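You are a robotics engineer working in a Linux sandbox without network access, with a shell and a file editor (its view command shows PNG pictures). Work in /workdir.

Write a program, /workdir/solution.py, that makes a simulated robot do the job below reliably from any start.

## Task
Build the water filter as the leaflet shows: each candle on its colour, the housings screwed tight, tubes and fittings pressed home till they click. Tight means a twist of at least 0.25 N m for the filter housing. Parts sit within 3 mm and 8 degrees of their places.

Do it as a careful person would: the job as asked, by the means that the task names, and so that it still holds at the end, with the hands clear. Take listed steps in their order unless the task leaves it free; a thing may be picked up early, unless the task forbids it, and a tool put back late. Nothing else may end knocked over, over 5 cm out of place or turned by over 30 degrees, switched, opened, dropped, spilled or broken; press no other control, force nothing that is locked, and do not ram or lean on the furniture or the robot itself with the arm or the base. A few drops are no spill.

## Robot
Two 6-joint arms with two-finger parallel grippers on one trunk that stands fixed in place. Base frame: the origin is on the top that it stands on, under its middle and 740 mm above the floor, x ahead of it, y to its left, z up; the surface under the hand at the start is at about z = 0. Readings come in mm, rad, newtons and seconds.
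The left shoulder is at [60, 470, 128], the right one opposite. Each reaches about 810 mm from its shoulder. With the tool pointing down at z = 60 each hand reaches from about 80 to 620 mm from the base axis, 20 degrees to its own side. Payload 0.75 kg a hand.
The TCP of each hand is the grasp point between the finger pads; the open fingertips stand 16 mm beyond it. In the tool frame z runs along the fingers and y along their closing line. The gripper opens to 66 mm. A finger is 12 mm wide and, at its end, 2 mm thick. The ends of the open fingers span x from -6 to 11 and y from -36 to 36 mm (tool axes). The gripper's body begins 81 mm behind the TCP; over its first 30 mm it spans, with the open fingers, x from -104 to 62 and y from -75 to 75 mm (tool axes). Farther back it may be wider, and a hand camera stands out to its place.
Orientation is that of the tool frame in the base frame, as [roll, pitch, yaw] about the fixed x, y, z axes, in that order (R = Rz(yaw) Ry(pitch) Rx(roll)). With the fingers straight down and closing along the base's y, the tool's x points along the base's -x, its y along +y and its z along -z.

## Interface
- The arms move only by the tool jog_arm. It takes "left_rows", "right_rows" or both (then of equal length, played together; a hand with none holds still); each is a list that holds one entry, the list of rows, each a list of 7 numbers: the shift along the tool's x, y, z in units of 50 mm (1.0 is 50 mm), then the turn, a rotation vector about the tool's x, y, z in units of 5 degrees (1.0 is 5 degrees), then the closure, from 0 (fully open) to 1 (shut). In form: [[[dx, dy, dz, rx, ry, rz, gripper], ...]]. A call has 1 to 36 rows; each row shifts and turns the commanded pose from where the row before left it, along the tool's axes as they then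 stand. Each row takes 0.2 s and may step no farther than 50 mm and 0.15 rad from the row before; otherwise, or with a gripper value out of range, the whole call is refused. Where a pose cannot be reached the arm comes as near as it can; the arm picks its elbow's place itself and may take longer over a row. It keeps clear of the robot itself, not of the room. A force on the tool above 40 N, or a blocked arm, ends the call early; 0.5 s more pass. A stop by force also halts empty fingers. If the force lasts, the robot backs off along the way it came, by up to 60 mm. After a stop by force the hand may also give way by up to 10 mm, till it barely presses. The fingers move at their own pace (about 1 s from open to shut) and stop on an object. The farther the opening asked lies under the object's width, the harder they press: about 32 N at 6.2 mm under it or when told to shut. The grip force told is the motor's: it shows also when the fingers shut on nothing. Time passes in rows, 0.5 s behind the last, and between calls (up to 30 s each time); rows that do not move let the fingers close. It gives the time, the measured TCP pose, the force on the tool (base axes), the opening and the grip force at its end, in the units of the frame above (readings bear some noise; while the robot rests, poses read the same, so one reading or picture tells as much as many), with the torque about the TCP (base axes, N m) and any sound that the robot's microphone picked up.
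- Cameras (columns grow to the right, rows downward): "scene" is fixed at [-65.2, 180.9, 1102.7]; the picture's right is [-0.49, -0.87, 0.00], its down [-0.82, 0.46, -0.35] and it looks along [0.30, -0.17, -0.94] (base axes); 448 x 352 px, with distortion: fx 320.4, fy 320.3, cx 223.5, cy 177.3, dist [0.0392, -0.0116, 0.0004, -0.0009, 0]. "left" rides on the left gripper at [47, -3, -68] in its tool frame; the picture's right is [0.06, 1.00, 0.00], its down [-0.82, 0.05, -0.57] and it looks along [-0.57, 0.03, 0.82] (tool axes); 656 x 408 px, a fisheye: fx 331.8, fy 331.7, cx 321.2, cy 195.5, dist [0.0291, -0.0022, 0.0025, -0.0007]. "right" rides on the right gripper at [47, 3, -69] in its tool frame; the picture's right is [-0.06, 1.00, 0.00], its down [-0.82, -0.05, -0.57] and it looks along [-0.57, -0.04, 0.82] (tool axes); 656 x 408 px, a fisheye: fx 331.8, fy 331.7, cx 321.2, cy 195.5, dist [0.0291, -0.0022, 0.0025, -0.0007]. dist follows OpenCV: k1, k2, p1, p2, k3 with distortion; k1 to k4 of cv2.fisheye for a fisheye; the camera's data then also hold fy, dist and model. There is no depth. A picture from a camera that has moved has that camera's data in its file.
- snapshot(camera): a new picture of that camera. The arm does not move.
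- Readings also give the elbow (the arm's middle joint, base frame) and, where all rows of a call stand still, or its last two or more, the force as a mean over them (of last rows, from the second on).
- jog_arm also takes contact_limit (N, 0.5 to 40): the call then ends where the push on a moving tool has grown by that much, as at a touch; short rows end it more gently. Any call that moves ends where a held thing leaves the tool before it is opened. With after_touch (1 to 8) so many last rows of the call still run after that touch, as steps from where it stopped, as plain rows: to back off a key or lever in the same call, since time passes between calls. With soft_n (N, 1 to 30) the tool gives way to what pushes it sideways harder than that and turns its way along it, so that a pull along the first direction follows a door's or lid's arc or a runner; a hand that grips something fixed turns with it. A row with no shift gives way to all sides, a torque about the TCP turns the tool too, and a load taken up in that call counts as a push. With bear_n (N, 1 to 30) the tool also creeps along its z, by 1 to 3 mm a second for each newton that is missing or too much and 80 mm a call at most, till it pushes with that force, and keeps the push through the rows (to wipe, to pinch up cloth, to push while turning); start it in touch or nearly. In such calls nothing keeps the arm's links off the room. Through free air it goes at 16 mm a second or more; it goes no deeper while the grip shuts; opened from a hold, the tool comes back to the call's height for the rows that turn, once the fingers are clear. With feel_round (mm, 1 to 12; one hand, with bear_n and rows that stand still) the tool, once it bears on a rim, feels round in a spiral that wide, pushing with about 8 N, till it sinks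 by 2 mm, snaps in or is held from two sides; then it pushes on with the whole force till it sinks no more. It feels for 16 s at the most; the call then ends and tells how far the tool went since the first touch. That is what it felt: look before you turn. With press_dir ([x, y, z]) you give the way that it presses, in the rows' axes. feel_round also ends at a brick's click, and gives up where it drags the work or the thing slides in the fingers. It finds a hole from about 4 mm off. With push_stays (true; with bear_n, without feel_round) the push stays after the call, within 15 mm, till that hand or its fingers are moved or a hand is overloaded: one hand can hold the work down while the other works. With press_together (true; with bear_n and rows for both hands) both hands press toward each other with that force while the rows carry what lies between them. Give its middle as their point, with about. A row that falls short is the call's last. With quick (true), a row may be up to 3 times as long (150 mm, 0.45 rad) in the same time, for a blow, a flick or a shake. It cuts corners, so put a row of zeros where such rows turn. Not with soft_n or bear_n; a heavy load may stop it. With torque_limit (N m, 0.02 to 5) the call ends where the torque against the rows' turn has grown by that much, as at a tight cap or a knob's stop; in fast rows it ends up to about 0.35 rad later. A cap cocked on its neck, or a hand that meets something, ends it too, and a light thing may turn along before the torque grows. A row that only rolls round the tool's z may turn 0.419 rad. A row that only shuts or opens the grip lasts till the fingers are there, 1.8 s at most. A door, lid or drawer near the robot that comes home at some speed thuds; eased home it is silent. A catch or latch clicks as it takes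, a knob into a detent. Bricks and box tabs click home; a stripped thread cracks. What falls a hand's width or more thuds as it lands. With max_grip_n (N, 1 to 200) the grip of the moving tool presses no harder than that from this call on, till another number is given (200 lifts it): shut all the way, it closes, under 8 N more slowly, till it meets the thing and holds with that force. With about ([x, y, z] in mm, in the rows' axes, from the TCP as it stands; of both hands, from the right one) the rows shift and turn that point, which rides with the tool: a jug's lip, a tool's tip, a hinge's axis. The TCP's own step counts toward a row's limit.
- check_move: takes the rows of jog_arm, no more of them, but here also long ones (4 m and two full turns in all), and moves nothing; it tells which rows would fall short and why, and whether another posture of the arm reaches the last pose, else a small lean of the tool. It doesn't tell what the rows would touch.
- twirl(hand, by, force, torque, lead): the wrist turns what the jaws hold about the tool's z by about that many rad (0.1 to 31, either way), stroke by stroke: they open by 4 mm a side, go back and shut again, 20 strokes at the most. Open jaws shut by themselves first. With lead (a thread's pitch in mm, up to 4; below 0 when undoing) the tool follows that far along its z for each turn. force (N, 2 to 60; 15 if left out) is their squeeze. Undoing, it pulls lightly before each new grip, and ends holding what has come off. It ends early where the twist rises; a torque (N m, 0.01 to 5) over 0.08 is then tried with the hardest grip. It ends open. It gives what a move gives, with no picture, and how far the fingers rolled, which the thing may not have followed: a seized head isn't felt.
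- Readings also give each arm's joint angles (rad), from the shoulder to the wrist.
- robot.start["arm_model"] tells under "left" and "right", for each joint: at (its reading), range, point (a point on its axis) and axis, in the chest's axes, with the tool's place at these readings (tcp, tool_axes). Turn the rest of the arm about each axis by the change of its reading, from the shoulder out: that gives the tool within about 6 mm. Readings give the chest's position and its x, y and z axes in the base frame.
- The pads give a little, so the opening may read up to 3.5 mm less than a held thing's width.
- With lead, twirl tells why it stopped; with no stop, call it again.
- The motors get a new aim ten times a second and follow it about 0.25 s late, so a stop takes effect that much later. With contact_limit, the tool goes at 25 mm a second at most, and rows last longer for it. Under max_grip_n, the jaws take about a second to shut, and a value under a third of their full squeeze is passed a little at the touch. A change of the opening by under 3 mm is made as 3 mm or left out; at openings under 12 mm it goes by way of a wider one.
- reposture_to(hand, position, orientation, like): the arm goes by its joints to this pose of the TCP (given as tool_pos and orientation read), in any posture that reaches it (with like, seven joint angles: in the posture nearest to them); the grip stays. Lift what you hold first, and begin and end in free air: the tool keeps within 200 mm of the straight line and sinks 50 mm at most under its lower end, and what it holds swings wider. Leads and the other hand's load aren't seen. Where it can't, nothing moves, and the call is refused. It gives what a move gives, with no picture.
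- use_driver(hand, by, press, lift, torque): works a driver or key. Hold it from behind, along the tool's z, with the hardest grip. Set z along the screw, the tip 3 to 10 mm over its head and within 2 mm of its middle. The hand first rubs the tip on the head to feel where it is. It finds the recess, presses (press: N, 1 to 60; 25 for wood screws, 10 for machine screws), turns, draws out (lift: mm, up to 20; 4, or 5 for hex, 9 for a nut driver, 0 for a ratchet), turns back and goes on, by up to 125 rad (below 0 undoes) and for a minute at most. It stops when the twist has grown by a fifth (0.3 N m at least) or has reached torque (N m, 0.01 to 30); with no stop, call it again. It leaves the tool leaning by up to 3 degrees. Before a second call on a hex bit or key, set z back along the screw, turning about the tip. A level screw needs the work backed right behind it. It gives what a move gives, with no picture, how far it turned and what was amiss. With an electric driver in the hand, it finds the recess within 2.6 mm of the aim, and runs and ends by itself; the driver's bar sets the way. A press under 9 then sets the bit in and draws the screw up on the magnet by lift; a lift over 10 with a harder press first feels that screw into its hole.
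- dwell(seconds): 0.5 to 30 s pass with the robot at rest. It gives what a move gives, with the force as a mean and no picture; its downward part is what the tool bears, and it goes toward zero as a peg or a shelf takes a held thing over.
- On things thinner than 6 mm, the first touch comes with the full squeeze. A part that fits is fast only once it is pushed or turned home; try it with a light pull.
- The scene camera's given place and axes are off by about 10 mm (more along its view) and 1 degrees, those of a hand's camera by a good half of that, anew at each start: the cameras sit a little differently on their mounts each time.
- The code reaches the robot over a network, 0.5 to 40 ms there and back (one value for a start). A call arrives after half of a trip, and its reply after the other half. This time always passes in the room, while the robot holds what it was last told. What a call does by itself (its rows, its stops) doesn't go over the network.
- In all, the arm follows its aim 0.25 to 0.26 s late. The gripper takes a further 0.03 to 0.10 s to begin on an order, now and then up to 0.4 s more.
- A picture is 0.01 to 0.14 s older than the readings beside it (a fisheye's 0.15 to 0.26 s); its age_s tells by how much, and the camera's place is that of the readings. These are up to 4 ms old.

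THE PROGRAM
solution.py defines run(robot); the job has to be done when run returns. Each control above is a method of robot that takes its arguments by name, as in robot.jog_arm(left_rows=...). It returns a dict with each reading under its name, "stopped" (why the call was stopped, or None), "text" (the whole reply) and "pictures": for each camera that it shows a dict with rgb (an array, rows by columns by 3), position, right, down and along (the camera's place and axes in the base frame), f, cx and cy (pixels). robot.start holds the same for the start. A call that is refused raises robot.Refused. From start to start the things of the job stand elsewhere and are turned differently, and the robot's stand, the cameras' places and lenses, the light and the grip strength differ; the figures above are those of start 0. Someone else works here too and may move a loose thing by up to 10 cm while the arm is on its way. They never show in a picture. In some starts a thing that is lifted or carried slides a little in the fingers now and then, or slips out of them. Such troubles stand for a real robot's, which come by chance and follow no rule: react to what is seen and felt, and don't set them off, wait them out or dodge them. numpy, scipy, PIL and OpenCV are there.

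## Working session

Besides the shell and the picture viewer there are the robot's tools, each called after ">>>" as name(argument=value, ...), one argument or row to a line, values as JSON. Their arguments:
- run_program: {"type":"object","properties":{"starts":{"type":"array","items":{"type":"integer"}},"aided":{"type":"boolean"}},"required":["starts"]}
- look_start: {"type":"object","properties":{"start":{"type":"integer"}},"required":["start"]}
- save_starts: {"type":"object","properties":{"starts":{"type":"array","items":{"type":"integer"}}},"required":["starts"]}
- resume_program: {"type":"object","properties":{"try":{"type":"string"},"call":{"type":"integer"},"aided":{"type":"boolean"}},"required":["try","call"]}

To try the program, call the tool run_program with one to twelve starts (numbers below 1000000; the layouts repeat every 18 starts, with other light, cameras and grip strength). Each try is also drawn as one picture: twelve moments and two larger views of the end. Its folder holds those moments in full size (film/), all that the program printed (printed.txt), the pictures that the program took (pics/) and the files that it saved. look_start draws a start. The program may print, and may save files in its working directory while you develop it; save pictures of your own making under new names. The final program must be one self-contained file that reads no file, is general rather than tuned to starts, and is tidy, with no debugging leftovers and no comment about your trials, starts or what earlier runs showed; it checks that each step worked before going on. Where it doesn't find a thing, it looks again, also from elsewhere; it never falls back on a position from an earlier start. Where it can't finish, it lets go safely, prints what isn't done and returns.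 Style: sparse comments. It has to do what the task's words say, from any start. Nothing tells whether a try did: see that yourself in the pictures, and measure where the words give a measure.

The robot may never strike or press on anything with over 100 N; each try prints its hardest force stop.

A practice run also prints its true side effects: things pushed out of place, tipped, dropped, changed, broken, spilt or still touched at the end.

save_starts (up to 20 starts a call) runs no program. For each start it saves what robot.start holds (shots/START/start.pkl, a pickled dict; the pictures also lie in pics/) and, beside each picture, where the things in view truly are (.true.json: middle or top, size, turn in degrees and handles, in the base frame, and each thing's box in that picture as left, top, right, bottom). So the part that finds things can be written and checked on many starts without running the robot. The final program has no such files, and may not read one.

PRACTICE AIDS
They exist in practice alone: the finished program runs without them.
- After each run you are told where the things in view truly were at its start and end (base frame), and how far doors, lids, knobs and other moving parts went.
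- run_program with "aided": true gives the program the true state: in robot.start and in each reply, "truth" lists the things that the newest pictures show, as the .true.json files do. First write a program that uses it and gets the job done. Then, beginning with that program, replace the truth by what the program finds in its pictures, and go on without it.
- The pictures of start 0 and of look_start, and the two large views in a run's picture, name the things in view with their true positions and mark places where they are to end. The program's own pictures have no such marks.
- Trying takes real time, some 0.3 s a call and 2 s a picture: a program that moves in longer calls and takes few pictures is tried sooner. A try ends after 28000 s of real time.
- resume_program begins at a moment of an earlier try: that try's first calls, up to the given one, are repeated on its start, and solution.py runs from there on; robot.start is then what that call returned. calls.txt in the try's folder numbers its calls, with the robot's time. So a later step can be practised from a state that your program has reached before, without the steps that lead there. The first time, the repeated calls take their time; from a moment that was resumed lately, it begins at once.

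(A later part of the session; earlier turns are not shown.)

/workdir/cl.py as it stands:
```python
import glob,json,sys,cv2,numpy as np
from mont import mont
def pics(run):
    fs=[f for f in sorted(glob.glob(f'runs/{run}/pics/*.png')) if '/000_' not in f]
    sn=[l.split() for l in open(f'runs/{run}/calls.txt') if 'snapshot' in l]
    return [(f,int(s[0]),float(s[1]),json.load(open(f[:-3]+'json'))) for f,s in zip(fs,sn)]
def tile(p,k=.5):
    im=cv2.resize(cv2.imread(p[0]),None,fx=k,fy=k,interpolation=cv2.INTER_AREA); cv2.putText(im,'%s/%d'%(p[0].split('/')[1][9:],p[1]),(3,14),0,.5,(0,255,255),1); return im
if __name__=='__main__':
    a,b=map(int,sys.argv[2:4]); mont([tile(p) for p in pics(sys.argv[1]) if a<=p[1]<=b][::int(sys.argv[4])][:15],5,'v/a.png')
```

```bash
cd /workdir && sed -n 265,542p src/f_job.py
```

```text
        log(' plan', arm.side, round(way.effort), 'lean', round(tilt_of(G @ DOWN)), 'from', (part.T @ G)[:3, 2], 'to', (place @ G)[:3, 2], hold.width)
        arm.closure = 1 - hold.opening / OPEN
        part.tried.append(part.T @ G)
        travel(self.room, arm, part.T @ G @ shift(z=-50))
        self.track(arm, part, 7, 8)
        arm.reach(part.T @ G @ shift(z=-28), part.T @ G @ shift(z=-8), stride=12)
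        self.track(arm, part, 2, 2, len(part.tried) < 2)
        if not (part.fallen and arm.move(part.T @ G, stride=2.5, contact_limit=25)):
            arm.settle(part.T @ G, within=1.3, height=.7, tries=5)
        pads = shift(3.75, 0, 15 - hold.bite)
        off = to_vec(inv(arm.tool @ pads) @ part.T @ G @ pads)
        log(' at', dg(from_vec(off)), arm.force)
        if np.linalg.norm(off[:3]) > 5:
            raise Trouble('the hand does not get to the %s' % part.name)
        part.hold, part.width, part.place = pads @ from_vec(off * [1, 0, 1, 0, 1, 0]) @ inv(G @ pads), hold.width, place
        part.fitted, part.moved, part.mishaps, part.source = False, True, 0, part.slide @ part.T
        self.loads[arm], arm.heard = part, ''
        arm.grip(0, max_grip_n=hold.squeeze)
        log(' width', arm.width, arm.reply[arm.side + '_finger_force'])
        self.check_hold(arm)
        if part.slide[:3, 3].any():
            slide, part.slide = part.slide, np.eye(4)
            arm.reach(slide @ arm.tool, stride=7)

    def take(self, arm, part, way):
        self.grasp(arm, part, way)
        arm.reach(shift(z=way.hold.draw + 15) @ arm.tool, stride=8)
        self.check_hold(arm)

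    def rests(self, arm, part):
        """Places on the bare table for a part, the better the more upright it is and the easier it is taken from there."""
        room, fitter = self.room, self.right if self.loads[self.right] in (None, part) else self.left
        fitter = arm if part.sort == 'gauge' else fitter
        hand, posts, places = hand_points(min(HOLDS[part.sort].opening + 10, OPEN)), room.posts(part), []

        def efforts(arm, spot, lean):
            poses = [hand_at(spot + 20 * UP, yaw, lean) for yaw in range(0, 360, 36)]
            return np.minimum([cost(room, arm, [T, T @ shift(z=-50)], hand, posts, 200, True) for T in poses], 200)

        spots = sorted(room.bare_spots(),
                       key=lambda bare: np.sort(efforts(fitter, bare[0], 45))[:4].mean() + min(efforts(arm, bare[0], 25)) - 3 * bare[1])
        for (rank, (spot, _)), tilt in product(enumerate(spots[:1 + part.relays]), FALLEN[part.name].rests):
            slant = 0 if tilt == 180 and part.sort == 'candle' else tilt
            idle = (slant == 180) * (200 if rank < part.relays else 40 * part.relays)
            for (k, effort), face in product(enumerate(efforts(fitter, spot, slant % 180 / 2)), (0, 180) if part.sort in FLAT else ROLLED):
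                T = turn('z', 36 * k) @ turn('y', -tilt) @ turn('z', face)
                T = pose(p=spot - [*part.middle(T)[:2, 3], part.lowest(T)]) @ T
                places.append((15 + 5 * rank + slant / 3 + idle + min(effort, 40 + effort / 20), inv(room.head) @ T))
        return sorted(places, key=lambda place: place[0])

    def lay_down(self, arm, part):
        """Puts the held part on the bare table, to take it afresh."""
        room, hand = self.room, hand_points(min(part.width + 12, OPEN))

        def effort(penalty, place):
            T = room.head @ place @ inv(part.hold)
            return penalty + cost(room, arm, [T, T @ shift(z=-40), shift(z=35) @ T], hand, room.posts(part), low=True)

        for _, place in sorted(self.rests(arm, part), key=lambda rest: effort(*rest))[:8]:
            rest = room.head @ place
            way = route(room, arm, shift(z=35) @ rest @ inv(part.hold), part)
            if way:
                break
        log(' lay', self.robot.n, rest[:3, 3], tilt_of(rest))
        follow(arm, way)
        self.see_hold(arm, arm.look())
        arm.move(shift(z=12) @ rest @ inv(part.hold), rest @ inv(part.hold), stride=4, contact_limit=25)
        self.let_go(arm)
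        part.fallen, part.relays, part.tried = True, part.relays + 1, part.tried[:1]
        self.recover(arm)

    def holds(self, arm):
        width = self.loads[arm].width
        return abs(arm.width - width) < min(4, .5 * width)

    def check_hold(self, arm):
        part = self.loads[arm]
        if not self.holds(arm):
            raise Trouble('the %s is not in the fingers' % part.name)
        part.T = arm.tool @ part.hold

    def see_hold(self, arm, picture):
        """Learns how the part lies in the fingers now; tells whether that could be made out."""
        self.check_hold(arm)
        part, pads = self.loads[arm], shift(4, 0, 7)
        model = placed(part.kind.whole or part.model or part.kind.model, inv(pads) @ part.hold)
        sigma = PLAY_IN_HAND.get(part.sort, spread((1, .3, 1), (.3, 2, .5)))
        slips = [turn('y', sign * angle) for angle in (10, 22, 35, 48) for sign in (1, -1)]
        slips += [shift(x, 0, z) for x, z in ((0, 4), (4, 0), (-4, 0), (0, -4), (0, 9), (4, 5))]
        if part.sort == 'spout':
            slips += [pose(p=-way * part.hold[:3, 2]) @ turn('y', angle) for way in (7, 14, 21, 28) for angle in (0, -10, 10, -20)]
        found = refine(picture, model, arm.tool @ pads, sigma, (16, 10, 6, 3, 2), slips, .75)
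        if found.hits < .6 * found.tried:
            slips += [turn(axis, angle) for axis in 'xz' for angle in (12, -12, 25, -25, 40, -40)]
            rolled = refine(picture, model, arm.tool @ pads, spread((3, 1, 3), 6), (24, 16, 10, 6, 3, 2), slips, .75)
            log(' rolled', self.robot.n, dg(inv(arm.tool @ pads) @ rolled.T), rolled.hits, rolled.tried, 'not', found.hits)
            found = rolled if rolled.hits > 1.25 * found.hits else found
        log(' hand', self.robot.n, dg(inv(arm.tool @ pads) @ found.T), found.hits, found.tried)
        clear = found.hits > .35 * found.tried
        if clear:
            part.hold = inv(arm.tool) @ found.T @ inv(pads) @ part.hold
        part.T = arm.tool @ part.hold
        return clear

    def see_head(self, picture, part):
        """The head as it stands in this picture, which is truer close by than the arm's own reckoning."""
        room = self.room
        picture = picture.behind(room.screens(part) + ([] if part.sort == 'ring' else list(part.posts() + [0, 0, 1, 0, 0])))
        nudges = around(5) + around(12, 8)
        found = refine(picture, room.assembly, room.head, spread((3, 3, 1), (.15, .15, .5)), (14, 8, 5, 3, 2), nudges, .5)
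        log(' head', dg(inv(room.head) @ found.T), found.hits, found.tried)
        if found.tried < 30:
            return room.head
        room.head_lost = found.hits < max((.2 if part.mishaps else .35) * found.tried, 15)
        if room.head_lost:
            raise Trouble('the head is not where it was')
        if apart(found.T @ part.place, room.head @ part.place) > 2.5 and found.hits > 50:
            room.move_head(found.T)
        return found.T

    def find_head_again(self, arm):
        room = self.room
        travel(room, arm, vantage(room, arm, apply(room.head, [-30, 100 * (arm is self.left), 0]), 370), self.loads[arm])
        picture = arm.look()
        nudges = [step @ turn('z', yaw) for k in range(7) for step in around(17 * k, max(6 * k, 1)) for yaw in (0, 8, -8)]
        found = refine(picture, room.assembly, room.head, spread((15, 15, 1), (.2, .2, 6)), (16, 8, 4, 2), nudges, .5)
        log(' head again', self.robot.n, dg(inv(room.head) @ found.T), found.hits, found.tried)
        if found.hits > max(.3 * found.tried, 80):
            room.move_head(found.T)
        room.head_lost = False

    def hover(self, arm, place, height, aside=(0, 0)):
        """Holds the part over its place; returns that place as seen from there."""
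        part = self.loads[arm]
        self.check_hold(arm)
        arm.reach(self.room.head @ shift(*aside, height) @ place @ inv(part.hold), stride=10)
        picture = arm.look()
        clear, T = self.see_hold(arm, picture), shift(z=SOCKETS[part.sort].free) @ self.room.head @ place @ inv(part.hold)
        spare = self.room.spare(T, hand_points(arm.width), self.room.posts(part))
        log(' spare', round(spare, 1))
        if part.name in FALLEN and not (clear and spare > -6 and arm.joints_for(T) is not None):
            part.lost = True
            raise Trouble('the %s sits badly in the fingers' % part.name)
        return self.see_head(picture, part) @ place

    def height(self, arm, seat):
        return (inv(seat) @ arm.tool @ self.loads[arm].hold)[2, 3]

    def is_in(self, arm, part, seat, height):
        """Whether the held part has clicked, or else looks to be in its socket below some height."""
        if 'snap' in arm.heard:
            return True
        self.see_hold(arm, arm.look())
        off = inv(seat) @ part.T
        log(' seen', dg(off), nt(self, part, seat))
        return off[2, 3] < height and np.hypot(*off[:2, 3]) < 6.5 and tilt_of(off) < 12

    def sink(self, arm, part, seat):
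        """Lowers the held part onto its socket, and feels for the opening if it lands on the rim."""
        socket = SOCKETS[part.sort]
        entry, inside = socket.entry, socket.entry - socket.sure
        for level in (entry - 3.5, max(entry - 8, 3)):
            arm.move(seat @ shift(z=level) @ inv(part.hold), stride=3)
            log(' in', dg(inv(seat) @ arm.tool @ part.hold), arm.force)
            if not inside < self.height(arm, seat) < level + 1.5:
                break
        for force in (9, 12) if part.sort == 'bung' else ():
            if self.height(arm, seat) > inside:
                arm.bear(-force * UP, part.hold[:3, 3])
                log(' borne', dg(inv(seat) @ arm.tool @ part.hold), arm.force)
        if self.height(arm, seat) > inside and part.sort != 'bung':
            arm.push(5, bear_n=5, feel_round=4, press_dir=[float(v) for v in -arm.tool[2, :3]])
            log(' felt', dg(inv(seat) @ arm.tool @ part.hold), arm.force)

    def enter(self, arm, part):
        """Brings the held part into its socket."""
        socket = SOCKETS[part.sort]
        self.carry(arm)
        for nudge in [np.eye(4)] * 2 + around(1.5, 3):
            seat = self.hover(arm, part.place, socket.entry + 8, socket.aside)
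            if any(socket.aside):
                arm.reach(seat @ shift(z=socket.entry + 8) @ inv(part.hold), stride=8)
            arm.settle(seat @ nudge @ shift(z=socket.entry + 2.5) @ inv(part.hold), part.hold[:3, 3], .7, 1.2)
            log(' over', self.robot.n, dg(inv(seat) @ arm.tool @ part.hold), nt(self, part, seat))
            arm.heard = ''
            self.sink(arm, part, seat @ nudge)
            if self.is_in(arm, part, seat, socket.entry - socket.sure + .5):
                return seat
            arm.move(shift(z=socket.entry + 8 - self.height(arm, seat)) @ arm.tool, stride=5)
        raise Trouble('the %s does not go in' % part.name)

    def press(self, arm, part, seat):
        """Presses the held part straight down, ever harder, till it clicks or is home."""
        clicks = SOCKETS[part.sort].clicks
        while self.height(arm, seat) > 4:
            before = self.height(arm, seat)
            arm.move(seat @ shift(z=max(before - 7, 1.5)) @ inv(part.hold), stride=3.5)
            log(' down', dg(inv(seat) @ arm.tool @ part.hold), arm.force)
            if self.height(arm, seat) > before - 2.5:
                break
        for force in (12, 16, 20, 24, 28, 31, 34, 36):
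            arm.bear(-force * UP, part.hold[:3, 3])
            height = self.height(arm, seat)
            log(' press', force, dg(inv(seat) @ arm.tool @ part.hold), arm.force, arm.heard, nt(self, part, seat))
            home = 'snap' in arm.heard and force >= 20 if clicks else force >= 24 and height < .8
            if home or height < (-9 if part.sort == 'spout' else -3.5):
                break
        arm.bear(-2 * UP, part.hold[:3, 3])
        if clicks and not self.is_in(arm, part, seat, 8):
            raise Trouble('the %s has missed its socket' % part.name)

    def hook(self, arm, part):
        """Hooks the ring's far side over its boss and draws it snug, so that it falls home when let go."""
        grip = unit(apply(inv(part.hold), [3.75, 0, 13]) * [1, 1, 0])
        dip = pose(p=26 * grip) @ pose(rot(np.radians(8) * np.cross(grip, UP))) @ pose(p=-26 * grip)
        travel(self.room, arm, shift(z=44) @ self.room.head @ part.place @ dip @ inv(part.hold), part)
        seat = self.hover(arm, part.place @ dip, 32) @ inv(dip)
        level = DISC + 2.2 - part.place[2, 3] - apply(inv(part.hold), [(-1.2, 0, 15), (8.7, 0, 15)])[:, 2].min()
        for slack, height, within in ((3, 7, 1.), (3, 0, 1.5), (-1, 0, .6)):
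            arm.settle(seat @ pose(p=(level + height) * UP - slack * grip) @ dip @ inv(part.hold), part.hold[:3, 3], within, 1., 5)
            log(' hook', self.robot.n, dg(inv(seat) @ arm.tool @ part.hold), grip, arm.force)
        self.check_hold(arm)

    def cover(self, arm, part):
        """Lowers a housing over its candle onto the thread."""
        travel(self.room, arm, shift(z=112) @ self.room.head @ part.place @ inv(part.hold), part)
        seat = self.hover(arm, part.place, 106, SOCKETS['housing'].aside)
        arm.reach(seat @ shift(z=104) @ inv(part.hold), stride=15)
        arm.settle(seat @ shift(z=97) @ inv(part.hold), part.hold[:3, 3], 1.5, 3)
        arm.reach(*(seat @ shift(z=height) @ inv(part.hold) for height in (75, 45)), stride=8)
        seat = self.hover(arm, part.place, 20)
        arm.settle(seat @ shift(z=13.7) @ inv(part.hold), part.hold[:3, 3], .6, 2)
        log(' over', self.robot.n, dg(inv(seat) @ arm.tool @ part.hold), arm.force)
        arm.move(seat @ shift(z=5.7) @ inv(part.hold), stride=3, wait=1)
        log(' in', dg(inv(seat) @ arm.tool @ part.hold), arm.force)
        if (inv(seat) @ arm.tool @ part.hold)[2, 3] > 12.7:
            raise Trouble('the housing does not get down to its thread')
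        return seat

    def screw(self, arm, seat):
        """Turns a housing down stroke by stroke: briskly at first, slowly near the end of its thread."""
        heading = heading_to(arm, seat[:3, 3])
        turned, stroke, brisk = 0., 2.4, 2 * np.pi * TURNS - .9
        arm.reach(hand_at(apply(seat, [0, 0, 90]), np.degrees(np.arctan2(-arm.tool[0, 1], arm.tool[1, 1]))))
        while turned < 2 * np.pi * (TURNS + 1):
            start = hand_at(apply(seat, [0, 0, 82.7 + PITCH * max(TURNS - turned / 2 / np.pi, 0)]), heading + np.degrees(stroke / 2))
            arm.reach(start)
            arm.settle(start, (0, 0, 0), 1, 3, 3)
            if abs(arm.grip(0, max_grip_n=200) - HOLDS['housing'].width) > 4:
                raise Trouble('the housing is not in the fingers')
            first, stopped = arm.q[5], None
            quick = np.clip(brisk - turned, 0, stroke)
            for angle, step in ((quick, .3), (stroke - quick, .035)):
                n = int(np.ceil(angle / step))
                if n and not stopped:
                    row = [0., 0., float(PITCH * angle / n / 2 / np.pi / 50), 0., 0., float(np.degrees(angle / n) / 5), 1.]
                    stopped = arm.jog([row] * n, torque_limit=.2)['stopped']
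            turned += arm.q[5] - first
            log(' turn', self.robot.n, round(np.degrees(turned)), dg(inv(start) @ arm.tool), arm.force, arm.torque, nt(self, 'housing', seat))
            if stopped:
                for _ in range(12):
                    arm.jog([[0., 0., 0., 0., 0., .15, 1.]] + arm.still(3))
                    log('   tight', dg(inv(start) @ arm.tool), arm.torque, nt(self, 'housing', seat))
                    if arm.torque[2] > TIGHT:
                        arm.grip(OPEN)
                        return
            arm.grip(OPEN)
        self.reseat(arm, seat, heading)
        raise Trouble('the housing does not come tight')

    def reseat(self, arm, seat, heading):
        """A housing that spins freely has missed its thread: lifts it a little and sets it down again."""
        T = hand_at(apply(seat, [0, 0, 80]), heading)
        arm.reach(T)
        arm.settle(T, (0, 0, 0), 1, 2, 4)
        arm.grip(0)
        arm.move(shift(z=15) @ T, stride=3)
        arm.settle(shift(z=15) @ T, (0, 0, 80), .7, 6, 4)
```

```bash
cd /workdir && cat src/b_kit.py
```

```text
# ---------------------------------------------------------------- the kit

PLATE, DISC, COLLET = 30., 44., 47.8
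NEAR_ROW, LEAFLET = -66.9, 425.
IN_TRAY, FLAT = ('tube', 'gauge', 'elbow'), ('tube', 'elbow')
BOSSES = {'cream': 90., 'black': 0., 'green': -90.}
COLLETS = [(NEAR_ROW, y, 'blue') for y in (70, 20, -20, -70)] + [(NEAR_ROW, 120, 'black'), (0, 147.9, 'orange')]
HEAD_POSTS = ([(0, y, 23.5, PLATE, DISC) for y in BOSSES.values()] + [(0, y, 6, DISC, 56) for y in BOSSES.values()] +
              [(x, y, 8, PLATE, COLLET) for x, y, _ in COLLETS] + [(0, -147.9, 8, PLATE, COLLET), (NEAR_ROW, -120, 3, PLATE, 46)])
PLATE_POSTS = [(x, y, 24, -9, PLATE - 3) for x in (-68, -25, 18) for y in np.linspace(-148, 148, 11)]


def plate_sides(z, colour):
    x0, x1, y = -89.9, 39.33, 169.7
    sides = [([x0, -y + 6, z], [x0, y - 6, z], [-1, 0, 0], 60), ([x1, -y + 6, z], [x1, y - 6, z], [1, 0, 0], 60),
             ([x0 + 6, y, z], [x1 - 6, y, z], [0, 1, 0], 30), ([x0 + 6, -y, z], [x1 - 6, -y, z], [0, -1, 0], 30)]
    return [line(*side, colour, 'wood') for side in sides]


def head_model(eye):
    edges = [circle([0, y, DISC], 19.9, 48, colour, 'grey') for colour, y in BOSSES.items()]
    for x, y, colour in COLLETS:
        edges.append(far(circle([x, y, COLLET], 7.88, 28, colour, 'grey'), eye, .1))
        edges.append(near(circle([x, y, 45.5], 7.93, 28, colour, 'grey'), eye, .1))
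    edges.append(far(circle([0, -147.9, COLLET], 5.2, 30, 'grey', 'dark', hole=True), eye, .1))
    return edges + [far(side, eye, 0) for side in plate_sides(28.17, 'white')] + [near(side, eye) for side in plate_sides(6.5, 'grey')]


def ring_model(eye):
    return flanks(circle([0, 0, 2], 26.2, 60, None).points, 2, eye, 'red')


def candle_model(colour):
    return lambda eye: [far(circle([0, 0, 75], 19.1, 60, 'white'), eye, 0), near(circle([0, 0, 70.2], 18.8, 60, None, colour), eye, .1),
                        circle([0, 0, 75], 6.3, 30, 'white', hole=True), *flanks(post(10, 66, 16), 18.5, eye, colour),
                        near(circle([0, 0, 5], 18.5, 60, colour), eye, .08)]


DOME = lathe((27.15, 18), (27.15, 88.3), (25.2, 92.7), (18.3, 96.8), (12.8, 99.2))
BUNG_CAP = lathe((12, 8.9), (12, 16), (11.6, 17))
KNOB = np.r_[lathe((14, 1), (14, 15.5), n=10), lathe((11, 19))]
BARREL = shift(z=33.3) @ turn('x', -90)
ELBOW = [lathe((8.3, 20.9), (8.3, 33)), lathe(*bend(0, 33.8, 8.6, -30, 80, 10)[:, 1:], n=40),
         apply(BARREL, lathe((7.8, 0), (7.8, 18.6), (7, 22)))]
STEM = lathe((4.6, -1), (4.6, 22))
COLLAR = lathe((8.15, 18), (8.15, 33.6), (4.5, 36.9))
HOOK = np.r_[bend(26, 135, 26, 180, 90, 12), bend(38.5, 135, 26, 90, 0, 12), post(132, 125, 3, y=64.5)]


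def tube_path(foot):
    return np.r_[[[0, 25, foot]], bend(14.6, 38.4, 10.4, 0, 90, 5), bend(-14.6, 38.4, 10.4, 90, 180, 5), [[0, -25, foot]]]


def bowl_model(eye):
    glass = outline([DOME], eye, 2, None)
    return [keep(glass, glass.points[:, 2] > 19), far(circle([0, 0, 14.15], 27.6, 90, 'blue', hole=True), eye, -.15)]


def housing_model(eye):
    return [near(circle([0, 0, 0], 28.2, 90, 'blue'), eye, .02), *bowl_model(eye)]


def knob_model(eye):
    """The knob's glossy side mirrors the ground, so only its top rim can be trusted."""
    edge = outline([KNOB], eye, .7, 'petrol')
    return [keep(edge, edge.points[:, 2] > 12)]


def gauge_model(eye):
    return [circle([0, 0, 42], 18.3, 90, 'white', 'dark'), near(circle([0, 0, 26.7], 20, 60, None), eye, .05)]


def mouth_model(eye):
    return [circle([0, 0, 22.4], 4.7, 24, None, hole=True)] if unit(eye - 22.4 * UP)[2] > .3 else []


def elbow_model(*solids):
    return lambda eye: [outline(solids, eye, .9, 'amber'), *placed(mouth_model, BARREL)(eye)]


def shoulder_model(eye):
    """The spout is a mirror: what faces upward stands out best, which is the shoulder of its collar and its hook."""
    edge, toward = outline([COLLAR[60:]], eye, .7, 'grey'), unit(eye * [1, 1, 0])
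    beside = np.abs(edge.points @ np.cross(UP, toward)) > 5.3
    return [keep(edge, beside | (edge.points @ toward > 0)), near(circle([0, 0, 36.9], 4.5, 30, None), eye, .2)]


def spout_model(eye):
    return shoulder_model(eye) + flanks(HOOK, 4, eye, None)


def spout_foot_model(eye):
    edge = outline([COLLAR, lathe((3.55, -1.9), (4.45, -1), (4.5, 60))], eye, 1., None)
    return shoulder_model(eye) + [keep(edge, edge.points[:, 2] < 32.6)]


def disc(outer, inner=0.):
    return lambda x, y: np.maximum(np.hypot(x, y) - outer, inner - np.hypot(x, y) if inner else -outer)


def bar(y0, y1, radius):
    return lambda x, y: np.hypot(x, y - np.clip(y, y0, y1)) - radius


def cloud(points, radius):
    return [(x, y, radius, z - radius, z + radius) for x, y, z in points]


# A part's frame lies at the middle of its foot. model: its edges as it stands; whole: those with its stem free. rest: its pose
# where it is kept. mark: the material, the height and the shape of its top; yaws: the turns of that shape that differ; nudges:
# other poses that show much the same top. posts: upright cylinders (x, y, radius, bottom, top) that it fills.
Kind = namedtuple('Kind', 'count model rest mark posts yaws nudges whole', defaults=([0], [], None))
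KINDS = {
    'ring': Kind(3, ring_model, shift(z=16), ('red', 2, disc(28.5, 23.8)), [(0, 0, 28, 0, 4)]),
    **{colour + ' candle': Kind(1, candle_model(colour), shift(), ('white', 75, disc(18.5, 5.9)), [(0, 0, 18.5, 0, 75)])
       for colour in BOSSES},
    'bung': Kind(3, body('ochre', 1.1, BUNG_CAP), shift(z=5), ('yellow', 14, disc(12.5)), [(0, 0, 5.5, 0, 9), (0, 0, 12, 9, 17)]),
    'housing': Kind(3, housing_model, shift(), ('glass', 88, disc(27)), [(0, 0, 28, 0, 100)]),
    'tube': Kind(2, body('blue', 1.3, *pipe(tube_path(17.5), 4.75)), shift(z=5), ('blue', 49, bar(-24, 24, 5)),
                 [(0, y, 5, 0 if abs(y) > 20 else 44, 53) for y in np.linspace(-25, 25, 7)], range(-90, 90, 15),
                 [shift(y=8), shift(y=-8)], body('blue', 1., *pipe(tube_path(0), 4.75))),
    'gauge': Kind(1, gauge_model, shift(z=5), ('white', 42, disc(18.3)), [(0, 0, 5, 0, 27), (0, 0, 20, 27, 42)]),
    'elbow': Kind(1, elbow_model(*ELBOW), shift(z=4.5) @ turn('x', -4), ('orange', 33, bar(0, 15, 8)),
                  [(0, 0, 5, 0, 21), (0, 0, 8, 21, 41), (0, 15, 8, 25, 41)], range(-180, 180, 30),
                  [shift(y=7) @ turn('z', yaw) @ shift(y=-7) for yaw in (180, 35, -35, 145, -145, 70, -70, 110, -110)],
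                  elbow_model(*ELBOW, STEM)),
    'knob': Kind(1, knob_model, shift(), ('teal', 12, disc(14)), [(0, 0, 13.5, 0, 19)], [0], [turn('z', 12), turn('z', 24)]),
    'spout': Kind(1, shoulder_model, shift(z=5) @ turn('x', -2), None,
                  [(0, 0, 8.5, 0, 35), (0, 0, 5, 35, 135), *cloud(HOOK[::2], 5.5)], whole=spout_foot_model),
}


def with_underside(model, radius):
    return lambda eye: model(eye) + [circle([0, 0, 0], radius, 20, None)] * bool(unit(eye)[2] < -.25)


def lying_candle_model(colour):
    def model(eye):
        ends = outline([lathe((19, 0), (19, 75))], eye, 2, None)
        return [keep(ends, np.abs(ends.points[:, 2] - 37.5) > 34), *flanks(post(8, 67, 26), 18.5, eye, colour),
                seam(18.8, 4.8, -1, eye, colour), seam(18.8, 70.2, 1, eye, colour)]
    return model


def lying_housing_model(eye):
    edge = outline([DOME, lathe((28.2, 0), (28.2, 14))], eye, 2, None)
    return [keep(edge, edge.points[:, 2] > 19), keep(edge._replace(inner='blue'), edge.points[:, 2] < 13), seam(28, 14.2, 1, eye, 'blue')]


def lying_gauge_model(eye):
    return [outline([lathe((20, 26.7), (20, 42))], eye, 2.5, None)] + gauge_model(eye)[:int(unit(eye - 42 * UP)[2] > .1)]


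# How a part looks after a fall. colour, middle: its most telling patch and how far up it that lies; tilts: those to look for;
# rests: those at which it lies still on level ground.
Fallen = namedtuple('Fallen', 'model colour middle tilts rests')
FALLEN = {
    'ring': Fallen(ring_model, 'red', 2, (0, 22, 42), (0,)),
    **{colour + ' candle': Fallen(lying_candle_model(colour), colour, 37.5, (0, 65, 90), (0, 180, 90)) for colour in BOSSES},
    'bung': Fallen(with_underside(body('ochre', 1.1, BUNG_CAP, lathe((5.8, 0), (5.8, 9))), 5.8), 'yellow', 11,
                   (0, 49, 90, 180), (0, 49, 90, 180)),
    'housing': Fallen(lying_housing_model, 'blue', 7, (0, 70, 90, 110), (0, 90)),
    'tube': Fallen(body('blue', 2., *pipe(tube_path(0), 4.75)), 'blue', 33, (0, 60, 90, 120), (90,)),
    'gauge': Fallen(lying_gauge_model, 'white', 42, (0, 58, 90), (58, 90)),
    'elbow': Fallen(body('orange', 1.3, *ELBOW, STEM), 'orange', 27, (0, 90, -90), (90,)),
    'knob': Fallen(with_underside(body('petrol', 1., KNOB), 3), 'teal', 9.5, (0, 90, 180), (0, 90, 180)),
}


def merit(found):
    return found.hits - .7 * (found.tried - found.hits)


def fallen_candidates(picture, fallen, tilt, spots):
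    """Poses about these spots in which the outline of a fallen part best encloses its colours."""
    steps, matches, guesses = np.array(list(product(range(-24, 25, 3), repeat=2))), {}, []
    for spot, yaw in product(spots, range(0, 360, 15)):
        T, score = upright(spot, yaw) @ turn('y', tilt) @ shift(z=-fallen.middle), np.zeros(len(steps))
        seen = inv(picture.camera) @ T
        for edge, side in product(fallen.model(inv(seen)[:3, 3]), (1, -1)):
            if edge.inner not in matches:
                matches[edge.inner] = cv2.GaussianBlur(np.float32(tint(picture.img, edge.inner)), (0, 0), 1.5)
            edge = keep(edge, picture.shows(apply(seen, edge.points)))
            u, v = (picture.project(apply(seen, edge.points - 2 * side * edge.outward)).round().astype(int)[:, None] + steps).T
            score += side * matches[edge.inner].take(v * picture.free.shape[1] + u, mode='clip').sum(1)
        pixel = picture.project(apply(inv(picture.camera), spot)) + steps[score.argmax()]
        guesses.append((score.max(), pose(p=picture.on_level(pixel, spot[2]) - spot) @ T))
    return [T for _, T in sorted(guesses, key=lambda guess: -guess[0])[:6]]


def candidates(picture, kind):
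    """Poses at which the picture shows the top of such a part."""
    colour, height, shape = kind.mark
    colours, seen, spots = picture.plan_view(kind.rest[2, 3] + height)
    match = (tint(colours, colour) * seen).astype(np.float32)
    x, y = np.meshgrid(*[np.arange(-34., 35, 2)] * 2)
    scores = []
    for yaw in np.radians(kind.yaws):
        gap = shape(x * np.cos(yaw) + y * np.sin(yaw), y * np.cos(yaw) - x * np.sin(yaw))
        inside, beside = gap < 0, (gap > 1) & (gap < 6)
        beside = beside / np.maximum(np.hypot(x, y), 3) ** 2
        scores.append(cv2.filter2D(match, -1, inside / inside.sum() - beside / beside.sum()))
    best, which, found = np.max(scores, 0), np.argmax(scores, 0), []
    while best.max() > .38 and len(found) < 7:
        peak = np.unravel_index(best.argmax(), best.shape)
        found.append(upright(spots[peak], kind.yaws[which[peak]]) @ pose(kind.rest[:3, :3]) @ shift(z=-height))
        best[np.linalg.norm(spots - spots[peak], axis=-1) < 30] = 0
    return found


def refine(picture, model, T, sigma, reaches=(10, 6, 3, 2), nudges=(), enough=.7):
    return best_fit([(picture, picture.camera, model)], T, sigma, reaches, nudges, enough)


def find_border(pictures, heading, beyond, longest):
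    """The nearest straight end of the wooden top toward a heading: a frame with x across it, and its seen length."""
    way, points = turn('z', heading)[:3, 0], []
    for picture in pictures:
        colours, seen, spots = picture.plan_view(0.)
        wood, pale = (seen & (tint(colours, name) > .4) for name in ('wood', 'grey'))
        step = -np.round(way[1::-1]).astype(int)
        ends = wood & ~np.roll(wood, step, (0, 1)) & np.roll(pale, 8 * step, (0, 1)) & (spots @ way > beyond)
        points.append(spots[ends])
    points, lines = np.concatenate(points), []
    for yaw in heading + np.arange(-25, 25.1, 1):
        x, y, _ = apply(turn('z', -yaw), points).T
        for level in np.unique(np.round(x / 4) * 4):
            along = np.unique(np.round(y[np.abs(x - level) < 4] / 4)) * 4
            if len(along) > 35:
                along = max((along[(along >= first) & (along < first + longest)] for first in along), key=len)
                lines.append((len(along) - .15 * level / np.cos(np.radians(yaw - heading)), yaw, level, along[1], along[-2]))
    if not lines:
        return None, 0
    _, yaw, level, first, last = max(lines)
    return turn('z', yaw) @ shift(level, (first + last) / 2), last - first
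```

```bash
cd /workdir && cat src/e_room.py
```

```text
# ---------------------------------------------------------------- the work place

def posts_at(T, posts):
    posts = np.array(posts, float)
    feet, tops = apply(T, posts[:, [0, 1, 3]]), apply(T, posts[:, [0, 1, 4]])
    return np.c_[(feet + tops)[:, :2] / 2, posts[:, 2], np.sort([feet[:, 2], tops[:, 2]], 0).T]


class Part:
    def __init__(self, name):
        self.name, self.sort, self.kind = name, name.split()[-1], KINDS[name]
        self.T = self.hold = self.width = self.source = self.place = None
        self.moved = self.lost = self.fallen = self.fitted = self.done = False
        self.slide, self.model, self.tried, self.relays, self.mishaps = np.eye(4), None, [], 0, 0

    def posts(self, T=None):
        return posts_at(self.T if T is None else T, self.kind.posts)

    def points(self):
        return np.concatenate([circle([x, y, z], r, 8 if r > 10 else 3, None).points for x, y, r, *ends in self.kind.posts for z in ends])

    def middle(self, T):
        return pose(p=apply(T, self.points()).mean(0))

    def lowest(self, T):
        posts = self.posts(T)
        return (posts[:, 3] - posts[:, 2] * np.sin(np.radians(tilt_of(T)))).min()

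    def lies(self, T):
        """Notes where the part has come to lie; a round one is given the frame whose y axis is level."""
        if self.sort == 'candle' and tilt_of(T) > 100:
            T = T @ shift(z=75) @ turn('y', 180)
        if self.sort not in FLAT and tilt_of(T) > 8:
            T = upright(T[:3, 3], np.degrees(np.arctan2(T[1, 2], T[0, 2]))) @ turn('y', tilt_of(T))
        self.T, self.lost, self.fallen = T, False, True
        self.model = FALLEN[self.name].model if tilt_of(T) > 20 else None


def block(xs, ys, zs):
    return np.array(np.meshgrid(*(np.linspace(a, b, int(abs(b - a) / 22) + 2) for a, b in (xs, ys, zs)))).reshape(3, -1).T


BODY = np.concatenate([block((-20, 20), (-77, 77), (-75, -105)), block((-38, 30), (-17, 17), (-87, -135)),
                       block((45, 62), (-10, 10), (-68, -97)), block((-30, 30), (-30, 30), (-160, -225))[::2],
                       apply(shift(-98, 0, -95) @ turn('y', 27), block((0, 40), (-26, 26), (0, -34)))])


def hand_points(width):
    points = []
    for z in (15, 5, -8, -22, -38, -55, -72):
        back, front = np.interp(z, (-72, -55, 15), (-20, -28, -1.2)), np.interp(z, (-72, -55, -38, 15), (20, 30, 20, 8.7))
        faces = np.interp(z, (-55, 15), (6.5, 0)), np.interp(z, (-55, -38, 15), (28, 25, 2))
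        points += [(x, side * (width / 2 + y), z) for x in np.linspace(back, front, 3) for y in faces for side in (-1, 1)]
    return np.r_[points, BODY]


CELL, CLUTTER = 4, 22.
CELLS = np.stack(np.meshgrid(np.arange(-40, 720, CELL), np.arange(-720, 400, CELL), 0., indexing='ij'), -1)[:, :, 0]


class Room:
    """What is known of the things on the table."""

    def __init__(self, arms):
        self.parts = [Part(name) for name, kind in KINDS.items() for _ in range(kind.count)]
        self.fixed = [(0, 0, 55, 0, 100), (0, 0, 28, 0, 600)] + [(*arm.points[0, :2], 60, 0, 150) for arm in arms]
        self.wall = self.leaflet = self.head = None
        self.rack_yaw = self.tray_yaw = 0.
        self.head_lost = False
        self.ground = np.full(CELLS.shape[:2], PLATE)
        for arm in arms:
            arm.elbow_room = partial(self.elbow_room, arm)

    def standing(self, without):
        return [part for part in self.parts if part.T is not None and part.hold is None and not part.lost and part is not without]

    def posts(self, without=None):
        return np.concatenate([self.fixed, posts_at(self.head, HEAD_POSTS), *(part.posts() for part in self.standing(without))])

    def screens(self, without=None):
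        """The fitted parts, as posts that hide what lies behind them."""
        return [post + ([0, 0, -2.5, 0, -11] if part.name == 'housing' else [0, 0, 1, 0, 0])
                for part in self.parts if part.fitted and part.name != 'ring' and part is not without for post in part.posts()]

    def assembly(self, eye):
        """The edges of the head and of the housings that are tight on it."""
        housings = [placed(bowl_model, part.place) for part in self.parts if part.done and part.name == 'housing']
        return head_model(eye) + [edge for model in housings for edge in model(eye)]

    def move_head(self, T):
        T = upright(T[:3, 3] * [1, 1, 0], yaw_of(T))
        for part in self.parts:
            if part.fitted:
                part.T = T @ inv(self.head) @ part.T
        self.head = T

    def gaps(self, points, posts):
        across = np.hypot(points[:, :1] - posts[:, 0], points[:, 1:2] - posts[:, 1]) - posts[:, 2]
        over = np.maximum(posts[:, 3] - points[:, 2:], points[:, 2:] - posts[:, 4])
        gaps = (np.hypot(across.clip(0), over.clip(0)) + np.maximum(across, over).clip(None, 0)).min(1)
        if self.wall is not None:
            gaps = np.minimum(gaps, 4 - apply(inv(self.wall), points)[:, 0])
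        if self.leaflet is not None:
            x, y, z = apply(inv(self.leaflet[0] @ turn('y', 26)), points).T
            gaps = np.minimum(gaps, np.max([-x, np.abs(y) - self.leaflet[1], z - 295], 0))
        return gaps

    def on_plate(self, points, margin=0.):
        x, y, _ = apply(inv(self.head), points).T
        return (np.abs(x + 25.3) < 65 + margin) & (np.abs(y) < 170 + margin)

    def map_ground(self, pictures, colour='wood'):
        """Notes where the table is bare, or shows only this colour."""
        cells, seen, bare = CELLS.reshape(-1, 3), False, False
        for picture in pictures:
            local = apply(inv(picture.camera), CELLS)
            colours, shown = picture.sample(picture.project(local)), picture.shows(local.reshape(-1, 3)).reshape(self.ground.shape)
            seen, bare = seen | shown, bare | shown & (np.maximum(tint(colours, 'wood'), tint(colours, colour)) > .3)
        bare = cv2.medianBlur(np.uint8(bare), 5) > 0
        self.ground[seen] = np.where(bare, 0, CLUTTER)[seen]
        self.ground.flat[self.on_plate(cells) | (self.gaps(cells, np.array(self.fixed)) < 0)] = PLATE

    def bare_spots(self):
        """Some spots of bare table, each with the room round it."""
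        room = CELL * cv2.distanceTransform(np.uint8(self.ground == 0), cv2.DIST_L2, 3)
        room = np.minimum(room, 50 + room / 10) - np.abs(CELLS - np.clip(CELLS, (150, -480, 0), (450, 150, 0))).sum(2)
        for _ in range(7):
            spot = CELLS.reshape(-1, 3)[room.argmax()]
            yield spot, room.max()
            room[np.linalg.norm(CELLS - spot, axis=2) < 80] = -np.inf

    def spare(self, T, hand, posts, low=False):
        """The least room that the hand has at T, less a margin that grows toward the wrist. Low poses go by the mapped ground."""
        points, ground = apply(T, hand), np.where(hand[:, 2] < -45, 35, -np.inf)
        if low:
            cells = np.clip(np.round((points - CELLS[0, 0])[:, :2] / CELL), 0, np.subtract(self.ground.shape, 1)).astype(int)
            ground = np.where(hand[:, 2] < 0, self.ground[tuple(cells.T)] - 3, -np.inf)
        return (np.minimum(self.gaps(points, posts), points[:, 2] - ground) - np.interp(hand[:, 2], (-90, 15), (8, 1.5))).min()

    def elbow_room(self, arm, q):
        return (self.gaps(arm.bones(q), np.array(self.fixed[:2])) - np.repeat([20, 45], [2, 5])).min()

    def update(self, picture):
        """Takes over the places of the loose parts that a picture shows, and returns these parts."""
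        picture, sightings, seen = picture.behind(self.screens()), [], []
        loose = [part for part in self.parts if not (part.fitted or part.fallen) and part.hold is None and part.kind.mark]
        for name, kind in {part.name: part.kind for part in loose}.items():
            for T in candidates(picture, kind):
                found = refine(picture, kind.model, T, spread((8, 8, 2), (.5, .5, 10)), (6, 3, 2), kind.nudges, .8)
                whole = sum(len(edge.points) for edge in kind.model(apply(inv(found.T), picture.camera[:3, 3])))
                if found.hits > .55 * whole and apart(found.T, picture.camera) < 340:
                    sightings.append((found.hits / whole, name, found.T))
        sightings.sort(key=lambda s: -s[0])
        sightings = [s for k, s in enumerate(sightings)
                     if all(apart(s[2], t[2]) > (44 if s[1] == t[1] == 'tube' else 24) for t in sightings[:k])]
        for limit in (30, 140, np.inf):
            for sighting in list(sightings):
                distances = {part: 150 if part.T is None else apart(part.T, sighting[2]) for part in loose
                             if part.name == sighting[1] and part not in seen}
                part = min(distances, key=distances.get, default=None)
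                if part and distances[part] < min(limit, 151):
                    part.T = sighting[2]
                    seen.append(part)
                    sightings = [s for s in sightings if s is not sighting]
        rings = [part.T for part in seen if part.name == 'ring']
        if len(rings) > 1:
            self.rack_yaw = np.degrees(np.arctan2(*(rings[0] - rings[1])[1::-1, 3]))
        for T in rings:
            T[:] = upright(T[:3, 3], self.rack_yaw)
        self.read_tray(seen)
        return seen

    def confirm(self, picture, part):
        """Whether a part that was let go of is still about where it was left."""
        model = spout_model if part.name == 'spout' else part.kind.model
        nudges = [turn('z', yaw) for yaw in (8, -8, 16, -16, 24, -24)] + around(5)
        found = refine(picture.behind(self.screens(part)), model, part.T, spread((5, 5, 2), (2, 2, 10)), (8, 5, 3, 2), nudges, .6)
        log(' confirm', picture.n, dg(inv(part.T) @ found.T), found.hits, found.tried)
        if found.hits > max(.55 * found.tried, 25):
            part.T = found.T
            return True
        return False

    def blinds(self, part):
        """All that is known to stand about, as posts that may hide a part."""
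        others = [other.posts() + [0, 0, 1.5, 0, 0] for other in self.standing(part)]
        return np.concatenate([self.fixed, posts_at(self.head, PLATE_POSTS), *others])

    def may_lie(self, part, spot):
        ours = spot[1] < 230 or part.sort in IN_TRAY
        return ours and self.gaps(spot[None], np.array(self.fixed))[0] > -10

    def sight_fallen(self, picture, part):
        """The likely poses of a fallen part in a picture, the best one first."""
        fallen, picture = FALLEN[part.name], picture.behind(self.blinds(part))
        guesses = [T for T in [part.T, *candidates(picture, part.kind)[:2]] if T is not None and self.may_lie(part, T[:3, 3])]
        blobs = sorted((blob for blob in picture.blobs(fallen.colour, 60, PLATE) if len(blob) < 15000), key=len, reverse=True)
        for tilt in fallen.tilts:
            height = -part.lowest(turn('y', tilt) @ shift(z=-fallen.middle))
            spots = [(picture.on_level(blob.mean(0), ground + height), ground) for blob in blobs for ground in (0, PLATE)]
            spots = [spot for spot, ground in spots if self.on_plate(spot, ground - 10) == (ground > 0) and self.may_lie(part, spot)]
            guesses += fallen_candidates(picture, fallen, tilt, [spot for spot in spots if apart(pose(p=spot), picture.camera) < 300][:6])
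        fits = [refine(picture, fallen.model, T, spread(10, 12), (8, 5, 3, 2)) for T in guesses]
        others = [other.middle(other.T) for other in self.standing(part) if other.name == part.name]
        fits = [found for found in fits if merit(found) > 12 and all(apart(part.middle(found.T), other) > 16 for other in others)]
        return sorted(fits, key=merit, reverse=True)

    def at_rest(self, part, T):
        """The pose nearest to T in which a part lies still on the table or on the head."""
        axis, rests = (T[:3, 0], (0, 180)) if part.sort in FLAT else (T[:3, 2], FALLEN[part.name].rests)
        middle, change = part.middle(T), min(np.radians(rests) - np.arccos(axis[2].clip(-1, 1)), key=abs)
        T = middle @ pose(rot(change * unit(np.cross(UP, axis)))) @ inv(middle) @ T
        return shift(z=PLATE * self.on_plate(middle[:3, 3]) - part.lowest(T)) @ T

    def pin_down(self, pictures, part):
        """The pose of a fallen part that agrees best with several pictures; one in which it lies still counts for more."""
        model, guesses, probes, fits = FALLEN[part.name].model, [], [(0, 0, 0), (0, 0, 25), (0, 25 * (part.sort in FLAT), 0)], []
        for found in sorted((found for picture in pictures for found in self.sight_fallen(picture, part)), key=merit, reverse=True):
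            if all(np.abs(apply(found.T, probes) - apply(T, probes)).max() > 6 for T in guesses):
                guesses.append(found.T)
        pictures = [picture.behind(self.blinds(part)) for picture in pictures]

        def fitted(T, sigma):
            local = inv(part.middle(T)) @ T
            views = [(picture, picture.camera, placed(model, local)) for picture in pictures]
            T = fit(views, part.middle(T), sigma, (14, 8, 5, 4)).T
            return Fit(T @ local, *np.sum([fit([view], T, spread(1, .01), (5, 3, 2))[1:] for view in views], 0))

        for T in guesses[:20]:
            free = fitted(T, spread(10, 15))
            still = fitted(self.at_rest(part, free.T), spread((8, 8, .3), (.05, .05, 15)))
            fits += [(merit(free) + 6 * min(part.lowest(free.T) + 2, 0), free), (merit(still) + .2 * still.hits, still)]
        return max(fits, key=lambda scored: scored[0])[1]

    def read_tray(self, seen):
        """The gauge and the elbow tell how their tray is turned, and where in it the spout stands."""
        gauge, elbow, spout = (next(part for part in self.parts if part.name == name) for name in ('gauge', 'elbow', 'spout'))
        if gauge in seen and elbow in seen and abs(apart(gauge.T, elbow.T) - 60.4) < 6:
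            self.tray_yaw = np.degrees(np.arctan2(*(elbow.T - gauge.T)[1::-1, 3])) + 53.4
        elif elbow in seen and abs(yaw_of(turn('z', -self.tray_yaw) @ elbow.T)) > 7:
            self.tray_yaw = yaw_of(elbow.T)
        if gauge in seen:
            gauge.T = upright(gauge.T[:3, 3], self.tray_yaw)
        for part, offset in ((elbow, (51, -.8)), (gauge, (87, -49.3))):
            if part in seen and not spout.moved:
                spout.T = upright(part.T[:3, 3] * [1, 1, 0], self.tray_yaw) @ shift(*offset) @ spout.kind.rest


def apart(A, B):
    return np.linalg.norm(A[:2, 3] - B[:2, 3])


def strain(arm, T):
    """How awkward a pose is for an arm."""
    stretch = np.linalg.norm(T[:3, 3] - 200 * T[:3, 2] - arm.points[1])
    q = arm.joints_for(T) if stretch < 600 else None
    if q is None or arm.elbow_room(q) < 0 or q[4] < .4:
        return np.inf
    wrist, *sides = np.linalg.norm((apply(T, [(0, 0, -200), (0, 57, -49), (0, 0, -49), (0, -57, -49)]) - arm.points[1])[:, :2], axis=1)
    excess = np.maximum([(stretch - 500) / 30, (170 - wrist) / 30, (150 - min(sides)) / 7, (.7 - abs(q[4])) / .1], 0)
    return np.sum(excess ** 2) + (q[5] / 1.2) ** 2 + q[3] ** 2


def cost(room, arm, poses, hand, posts, bound=np.inf, low=False):
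    total = 0.
    for T in poses:
        spare = room.spare(T, hand, posts, low)
        total += ((max(14 - spare, 0) / 6) ** 2 + 30 * max(-spare, 0)) / len(poses)
    for T in poses:
        total += strain(arm, T) / len(poses) if total < bound else 0
    if total < bound and T[2, 3] < 160 and strain(arm, raised(arm, T, 160)) == np.inf:
        total += 50
    return total


def raised(arm, T, level):
    """T brought up to a level, and toward the shoulder or nearer to upright if it has to be."""
    T = shift(z=max(level - T[2, 3], 0)) @ T
    inward = unit((arm.points[1] - T[:3, 3] + 200 * T[:3, 2]) * [1, 1, 0])
    for _ in range(20):
        if np.linalg.norm(T[:3, 3] - 200 * T[:3, 2] - arm.points[1]) > 599.9:
            T = pose(p=5 * inward) @ T
    leaning = (pose(rot(share * np.cross(T[:3, 2], -UP)) @ T[:3, :3], T[:3, 3]) for share in (0, .2, .4, .7, 1))
    return next((U for U in leaning if arm.joints_for(U) is not None), T)


def straight(arm, first, last):
    """Joint goals that carry the tool along a straight line; None if it cannot go there."""
    A, B = arm.true_pose(first), arm.true_pose(last)
    steps = int(np.abs(last - first).max() / .12 + apart(A, B) / 50) + 2
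    way = [arm.joints_for(pose(arm.true_pose(q)[:3, :3], p))
           for q, p in zip(np.linspace(first, last, steps), np.linspace(A[:3, 3], B[:3, 3], steps))]
    return None if any(q is None for q in way) or np.abs(np.diff(way, axis=0)).max() > .4 else way


def crossings(arm, start, goal):
    """Ways from above one pose to above another: the direct ones from low to high, then those round by the middle of the table."""
    for detour, level in [*product([None], range(60, 361, 30)), *product((60, 120), (180, 240, 300))]:
        corners = [raised(arm, start, level), raised(arm, goal, level)]
        if detour:
            corners[1:1] = [raised(arm, pose(p=detour * unit(([330, -200, 0] - T[:3, 3]) * [2, 1, 0])) @ T, level) for T in corners]
        if apart(corners[0], start) > 12:
            corners[:0] = [raised(arm, start, height) for height in np.linspace(start[2, 3], level, 4)[1:-1]]
        corners = [arm.joints_for(T) for T in corners]
        if any(q is None for q in corners):
            continue
        legs = list(zip(corners, corners[1:]))
        yield [q for a, b in legs for q in np.linspace(a, b, int(np.abs((b - a) * [2.5, 2, 2, 1, 1, 1]).max() / .12) + 2)]
        lines = [straight(arm, a, b) for a, b in legs]
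        if all(lines):
            yield sum(lines, [])


def leg(arm, first, last):
    """The joints on the way from one joint goal to the next."""
    A, B = arm.chain(first)[0], arm.chain(last)[0]
    way = [(A @ from_vec(share * to_vec(inv(A) @ B)), first + share * (last - first)) for share in (.2, .4, .6, .8)]
    return [q for q in (arm.solve(*step) for step in way) if q is not None]


def route(room, arm, goal, part=None):
    """Joint goals up, over and down to a pose, on the first way that is clear for the hand and what it holds; and the stride for it."""
    last, best = None if goal is None else arm.joints_for(goal), (-12, None)
    if last is None:
        return None
    posts, hand, start = room.posts(part), hand_points(max(arm.width, OPEN * (1 - arm.closure))), arm.tool
    load = apply(part.hold, part.points()) if part else hand[:12]
    floor = 45 if all(other.fitted for other in room.parts if other.name == 'housing') else 100
    ends, cramped = [min(room.spare(T, hand, posts), 0) for T in (start, goal)], min(arm.elbow_room(arm.q) + 3, 0)

    def spare(T):
        away = min(apart(T, start), apart(T, goal), 40)
        wanted = min(10, *(end + .1 * np.linalg.norm(T[:3, 3] - E[:3, 3]) * (away > 5) for end, E in zip(ends, (start, goal))))
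        below = min(room.gaps(apply(T, load), posts).min(), apply(T, load)[:, 2].min() - floor) - .4 * away if away > 5 else np.inf
        return min(room.spare(T, hand, posts) - wanted, below)

    for over in crossings(arm, start, goal):
        least = np.inf
        for q in over:
            least = min(least, spare(arm.true_pose(q))) if least > best[0] else least
        if least > best[0] + 1:
            legs = leg(arm, arm.q, over[0]) + leg(arm, over[-1], last)
            least = min(least, *(spare(arm.true_pose(q)) for q in legs), *(2 * (arm.elbow_room(q) - cramped) for q in over + legs))
        if least > best[0] + 1:
            best = least, ([*over[:-1:2], over[-1], last], 45. if least > -1 else 12.)
        if best[0] > -1:
            break
    if best[0] < -1: log(' tight way', best[0], noway(room, arm, goal, part))  #dev
    return best[1]


def follow(arm, way):
    if way is None:
        raise Trouble('there is no clear way for the %s arm' % arm.side)
    goals, stride = way
    if arm.drive([q for q, before in zip(goals, [arm.q] + goals) if np.abs(q - before).max() > 1e-4] or goals[-1:], stride, wait=1):
        raise Trouble('the %s arm was stopped on its way' % arm.side)


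def travel(room, arm, goal, part=None):
    follow(arm, route(room, arm, goal, part))


def vantage(room, arm, spot, height=275, best_lean=0, unlike=(), sought=None):
    """A good pose from which to look down on a spot, well apart from where some pictures were taken."""
    hand, posts, best = hand_points(OPEN), room.posts(), (np.inf, None)
    target, screens = circle([*spot[:2], 8 + PLATE * room.on_plate([*spot[:2], 0])], 12, 6, None).points, room.blinds(sought)
    for lean in (0, 15, 30, -15):
        for yaw in range(-180, 180, 20):
            T = hand_at([*spot[:2], 0], yaw, lean)
            sight = T[:3, :3] @ [-.33, 0, 1]
            T[:3, 3] += sight * height / sight[2] - T[:3, :3] @ arm.mount[:3, 3]
            score = ((lean - best_lean) / 15) ** 2 + sum((max(200 - apart(T @ arm.mount, p.camera), 0) / 50) ** 2 for p in unlike)
            score += 20 * np.mean(~in_sight((T @ arm.mount)[:3, 3], target, screens)) if sought else 0
            score += cost(room, arm, [T], hand, posts, best[0] - score)
            if score < best[0]:
                best = score, T
    return best[1] if best[0] < 70 else None
```

```bash
cd /workdir && ls runs/033_start97 runs/033_start97/film && python3 -c "
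import cv2,glob
for f in sorted(glob.glob('runs/033_start97/film/*')): print(f, cv2.imread(f).shape)
print(cv2.imread('runs/033_start97/film.png').shape)
" && cat mont.py && python3 cl.py 033_start102 460 760 5
```

```text
runs/033_start97:
calls.txt
film
film.png
pics
printed.txt
solution.py

runs/033_start97/film:
00_0s.png
01_39s.png
02_87s.png
03_125s.png
04_201s.png
05_280s.png
06_431s.png
07_594s.png
08_734s.png
09_860s.png
10_1063s.png
11_1186s.png
runs/033_start97/film/00_0s.png (400, 640, 3)
runs/033_start97/film/01_39s.png (400, 640, 3)
runs/033_start97/film/02_87s.png (400, 640, 3)
runs/033_start97/film/03_125s.png (400, 640, 3)
runs/033_start97/film/04_201s.png (400, 640, 3)
runs/033_start97/film/05_280s.png (400, 640, 3)
runs/033_start97/film/06_431s.png (400, 640, 3)
runs/033_start97/film/07_594s.png (400, 640, 3)
runs/033_start97/film/08_734s.png (400, 640, 3)
runs/033_start97/film/09_860s.png (400, 640, 3)
runs/033_start97/film/10_1063s.png (400, 640, 3)
runs/033_start97/film/11_1186s.png (400, 640, 3)
(1000, 1280, 3)
import sys,cv2,pickle,numpy as np
def mont(ims,cols,out,scale=1,labels=None):
    ims=[cv2.resize(i,None,fx=scale,fy=scale,interpolation=cv2.INTER_CUBIC if scale>1 else cv2.INTER_AREA) if scale!=1 else i.copy() for i in ims]
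    if labels:
        for i,l in zip(ims,labels): cv2.putText(i,str(l),(4,i.shape[0]-6),0,0.5,(0,255,255),1)
    h=max(i.shape[0] for i in ims); w=max(i.shape[1] for i in ims)
    ims=[cv2.copyMakeBorder(i,0,h-i.shape[0],0,w-i.shape[1],0) for i in ims]
    while len(ims)%cols: ims.append(np.zeros_like(ims[0]))
    cv2.imwrite(out,np.vstack([np.hstack(ims[k:k+cols]) for k in range(0,len(ims),cols)]))
def bgr(f): return np.ascontiguousarray(pickle.load(open(f,'rb'))['pic']['rgb'][...,::-1])
if __name__=='__main__':
    cols=int(sys.argv[1]); sc=float(sys.argv[2]); fs=sys.argv[3:]
    mont([bgr(f) if f.endswith('pkl') else cv2.imread(f) for f in fs],cols,'v/a.png',sc,[f.split('/')[-1][:-4] for f in fs])
```

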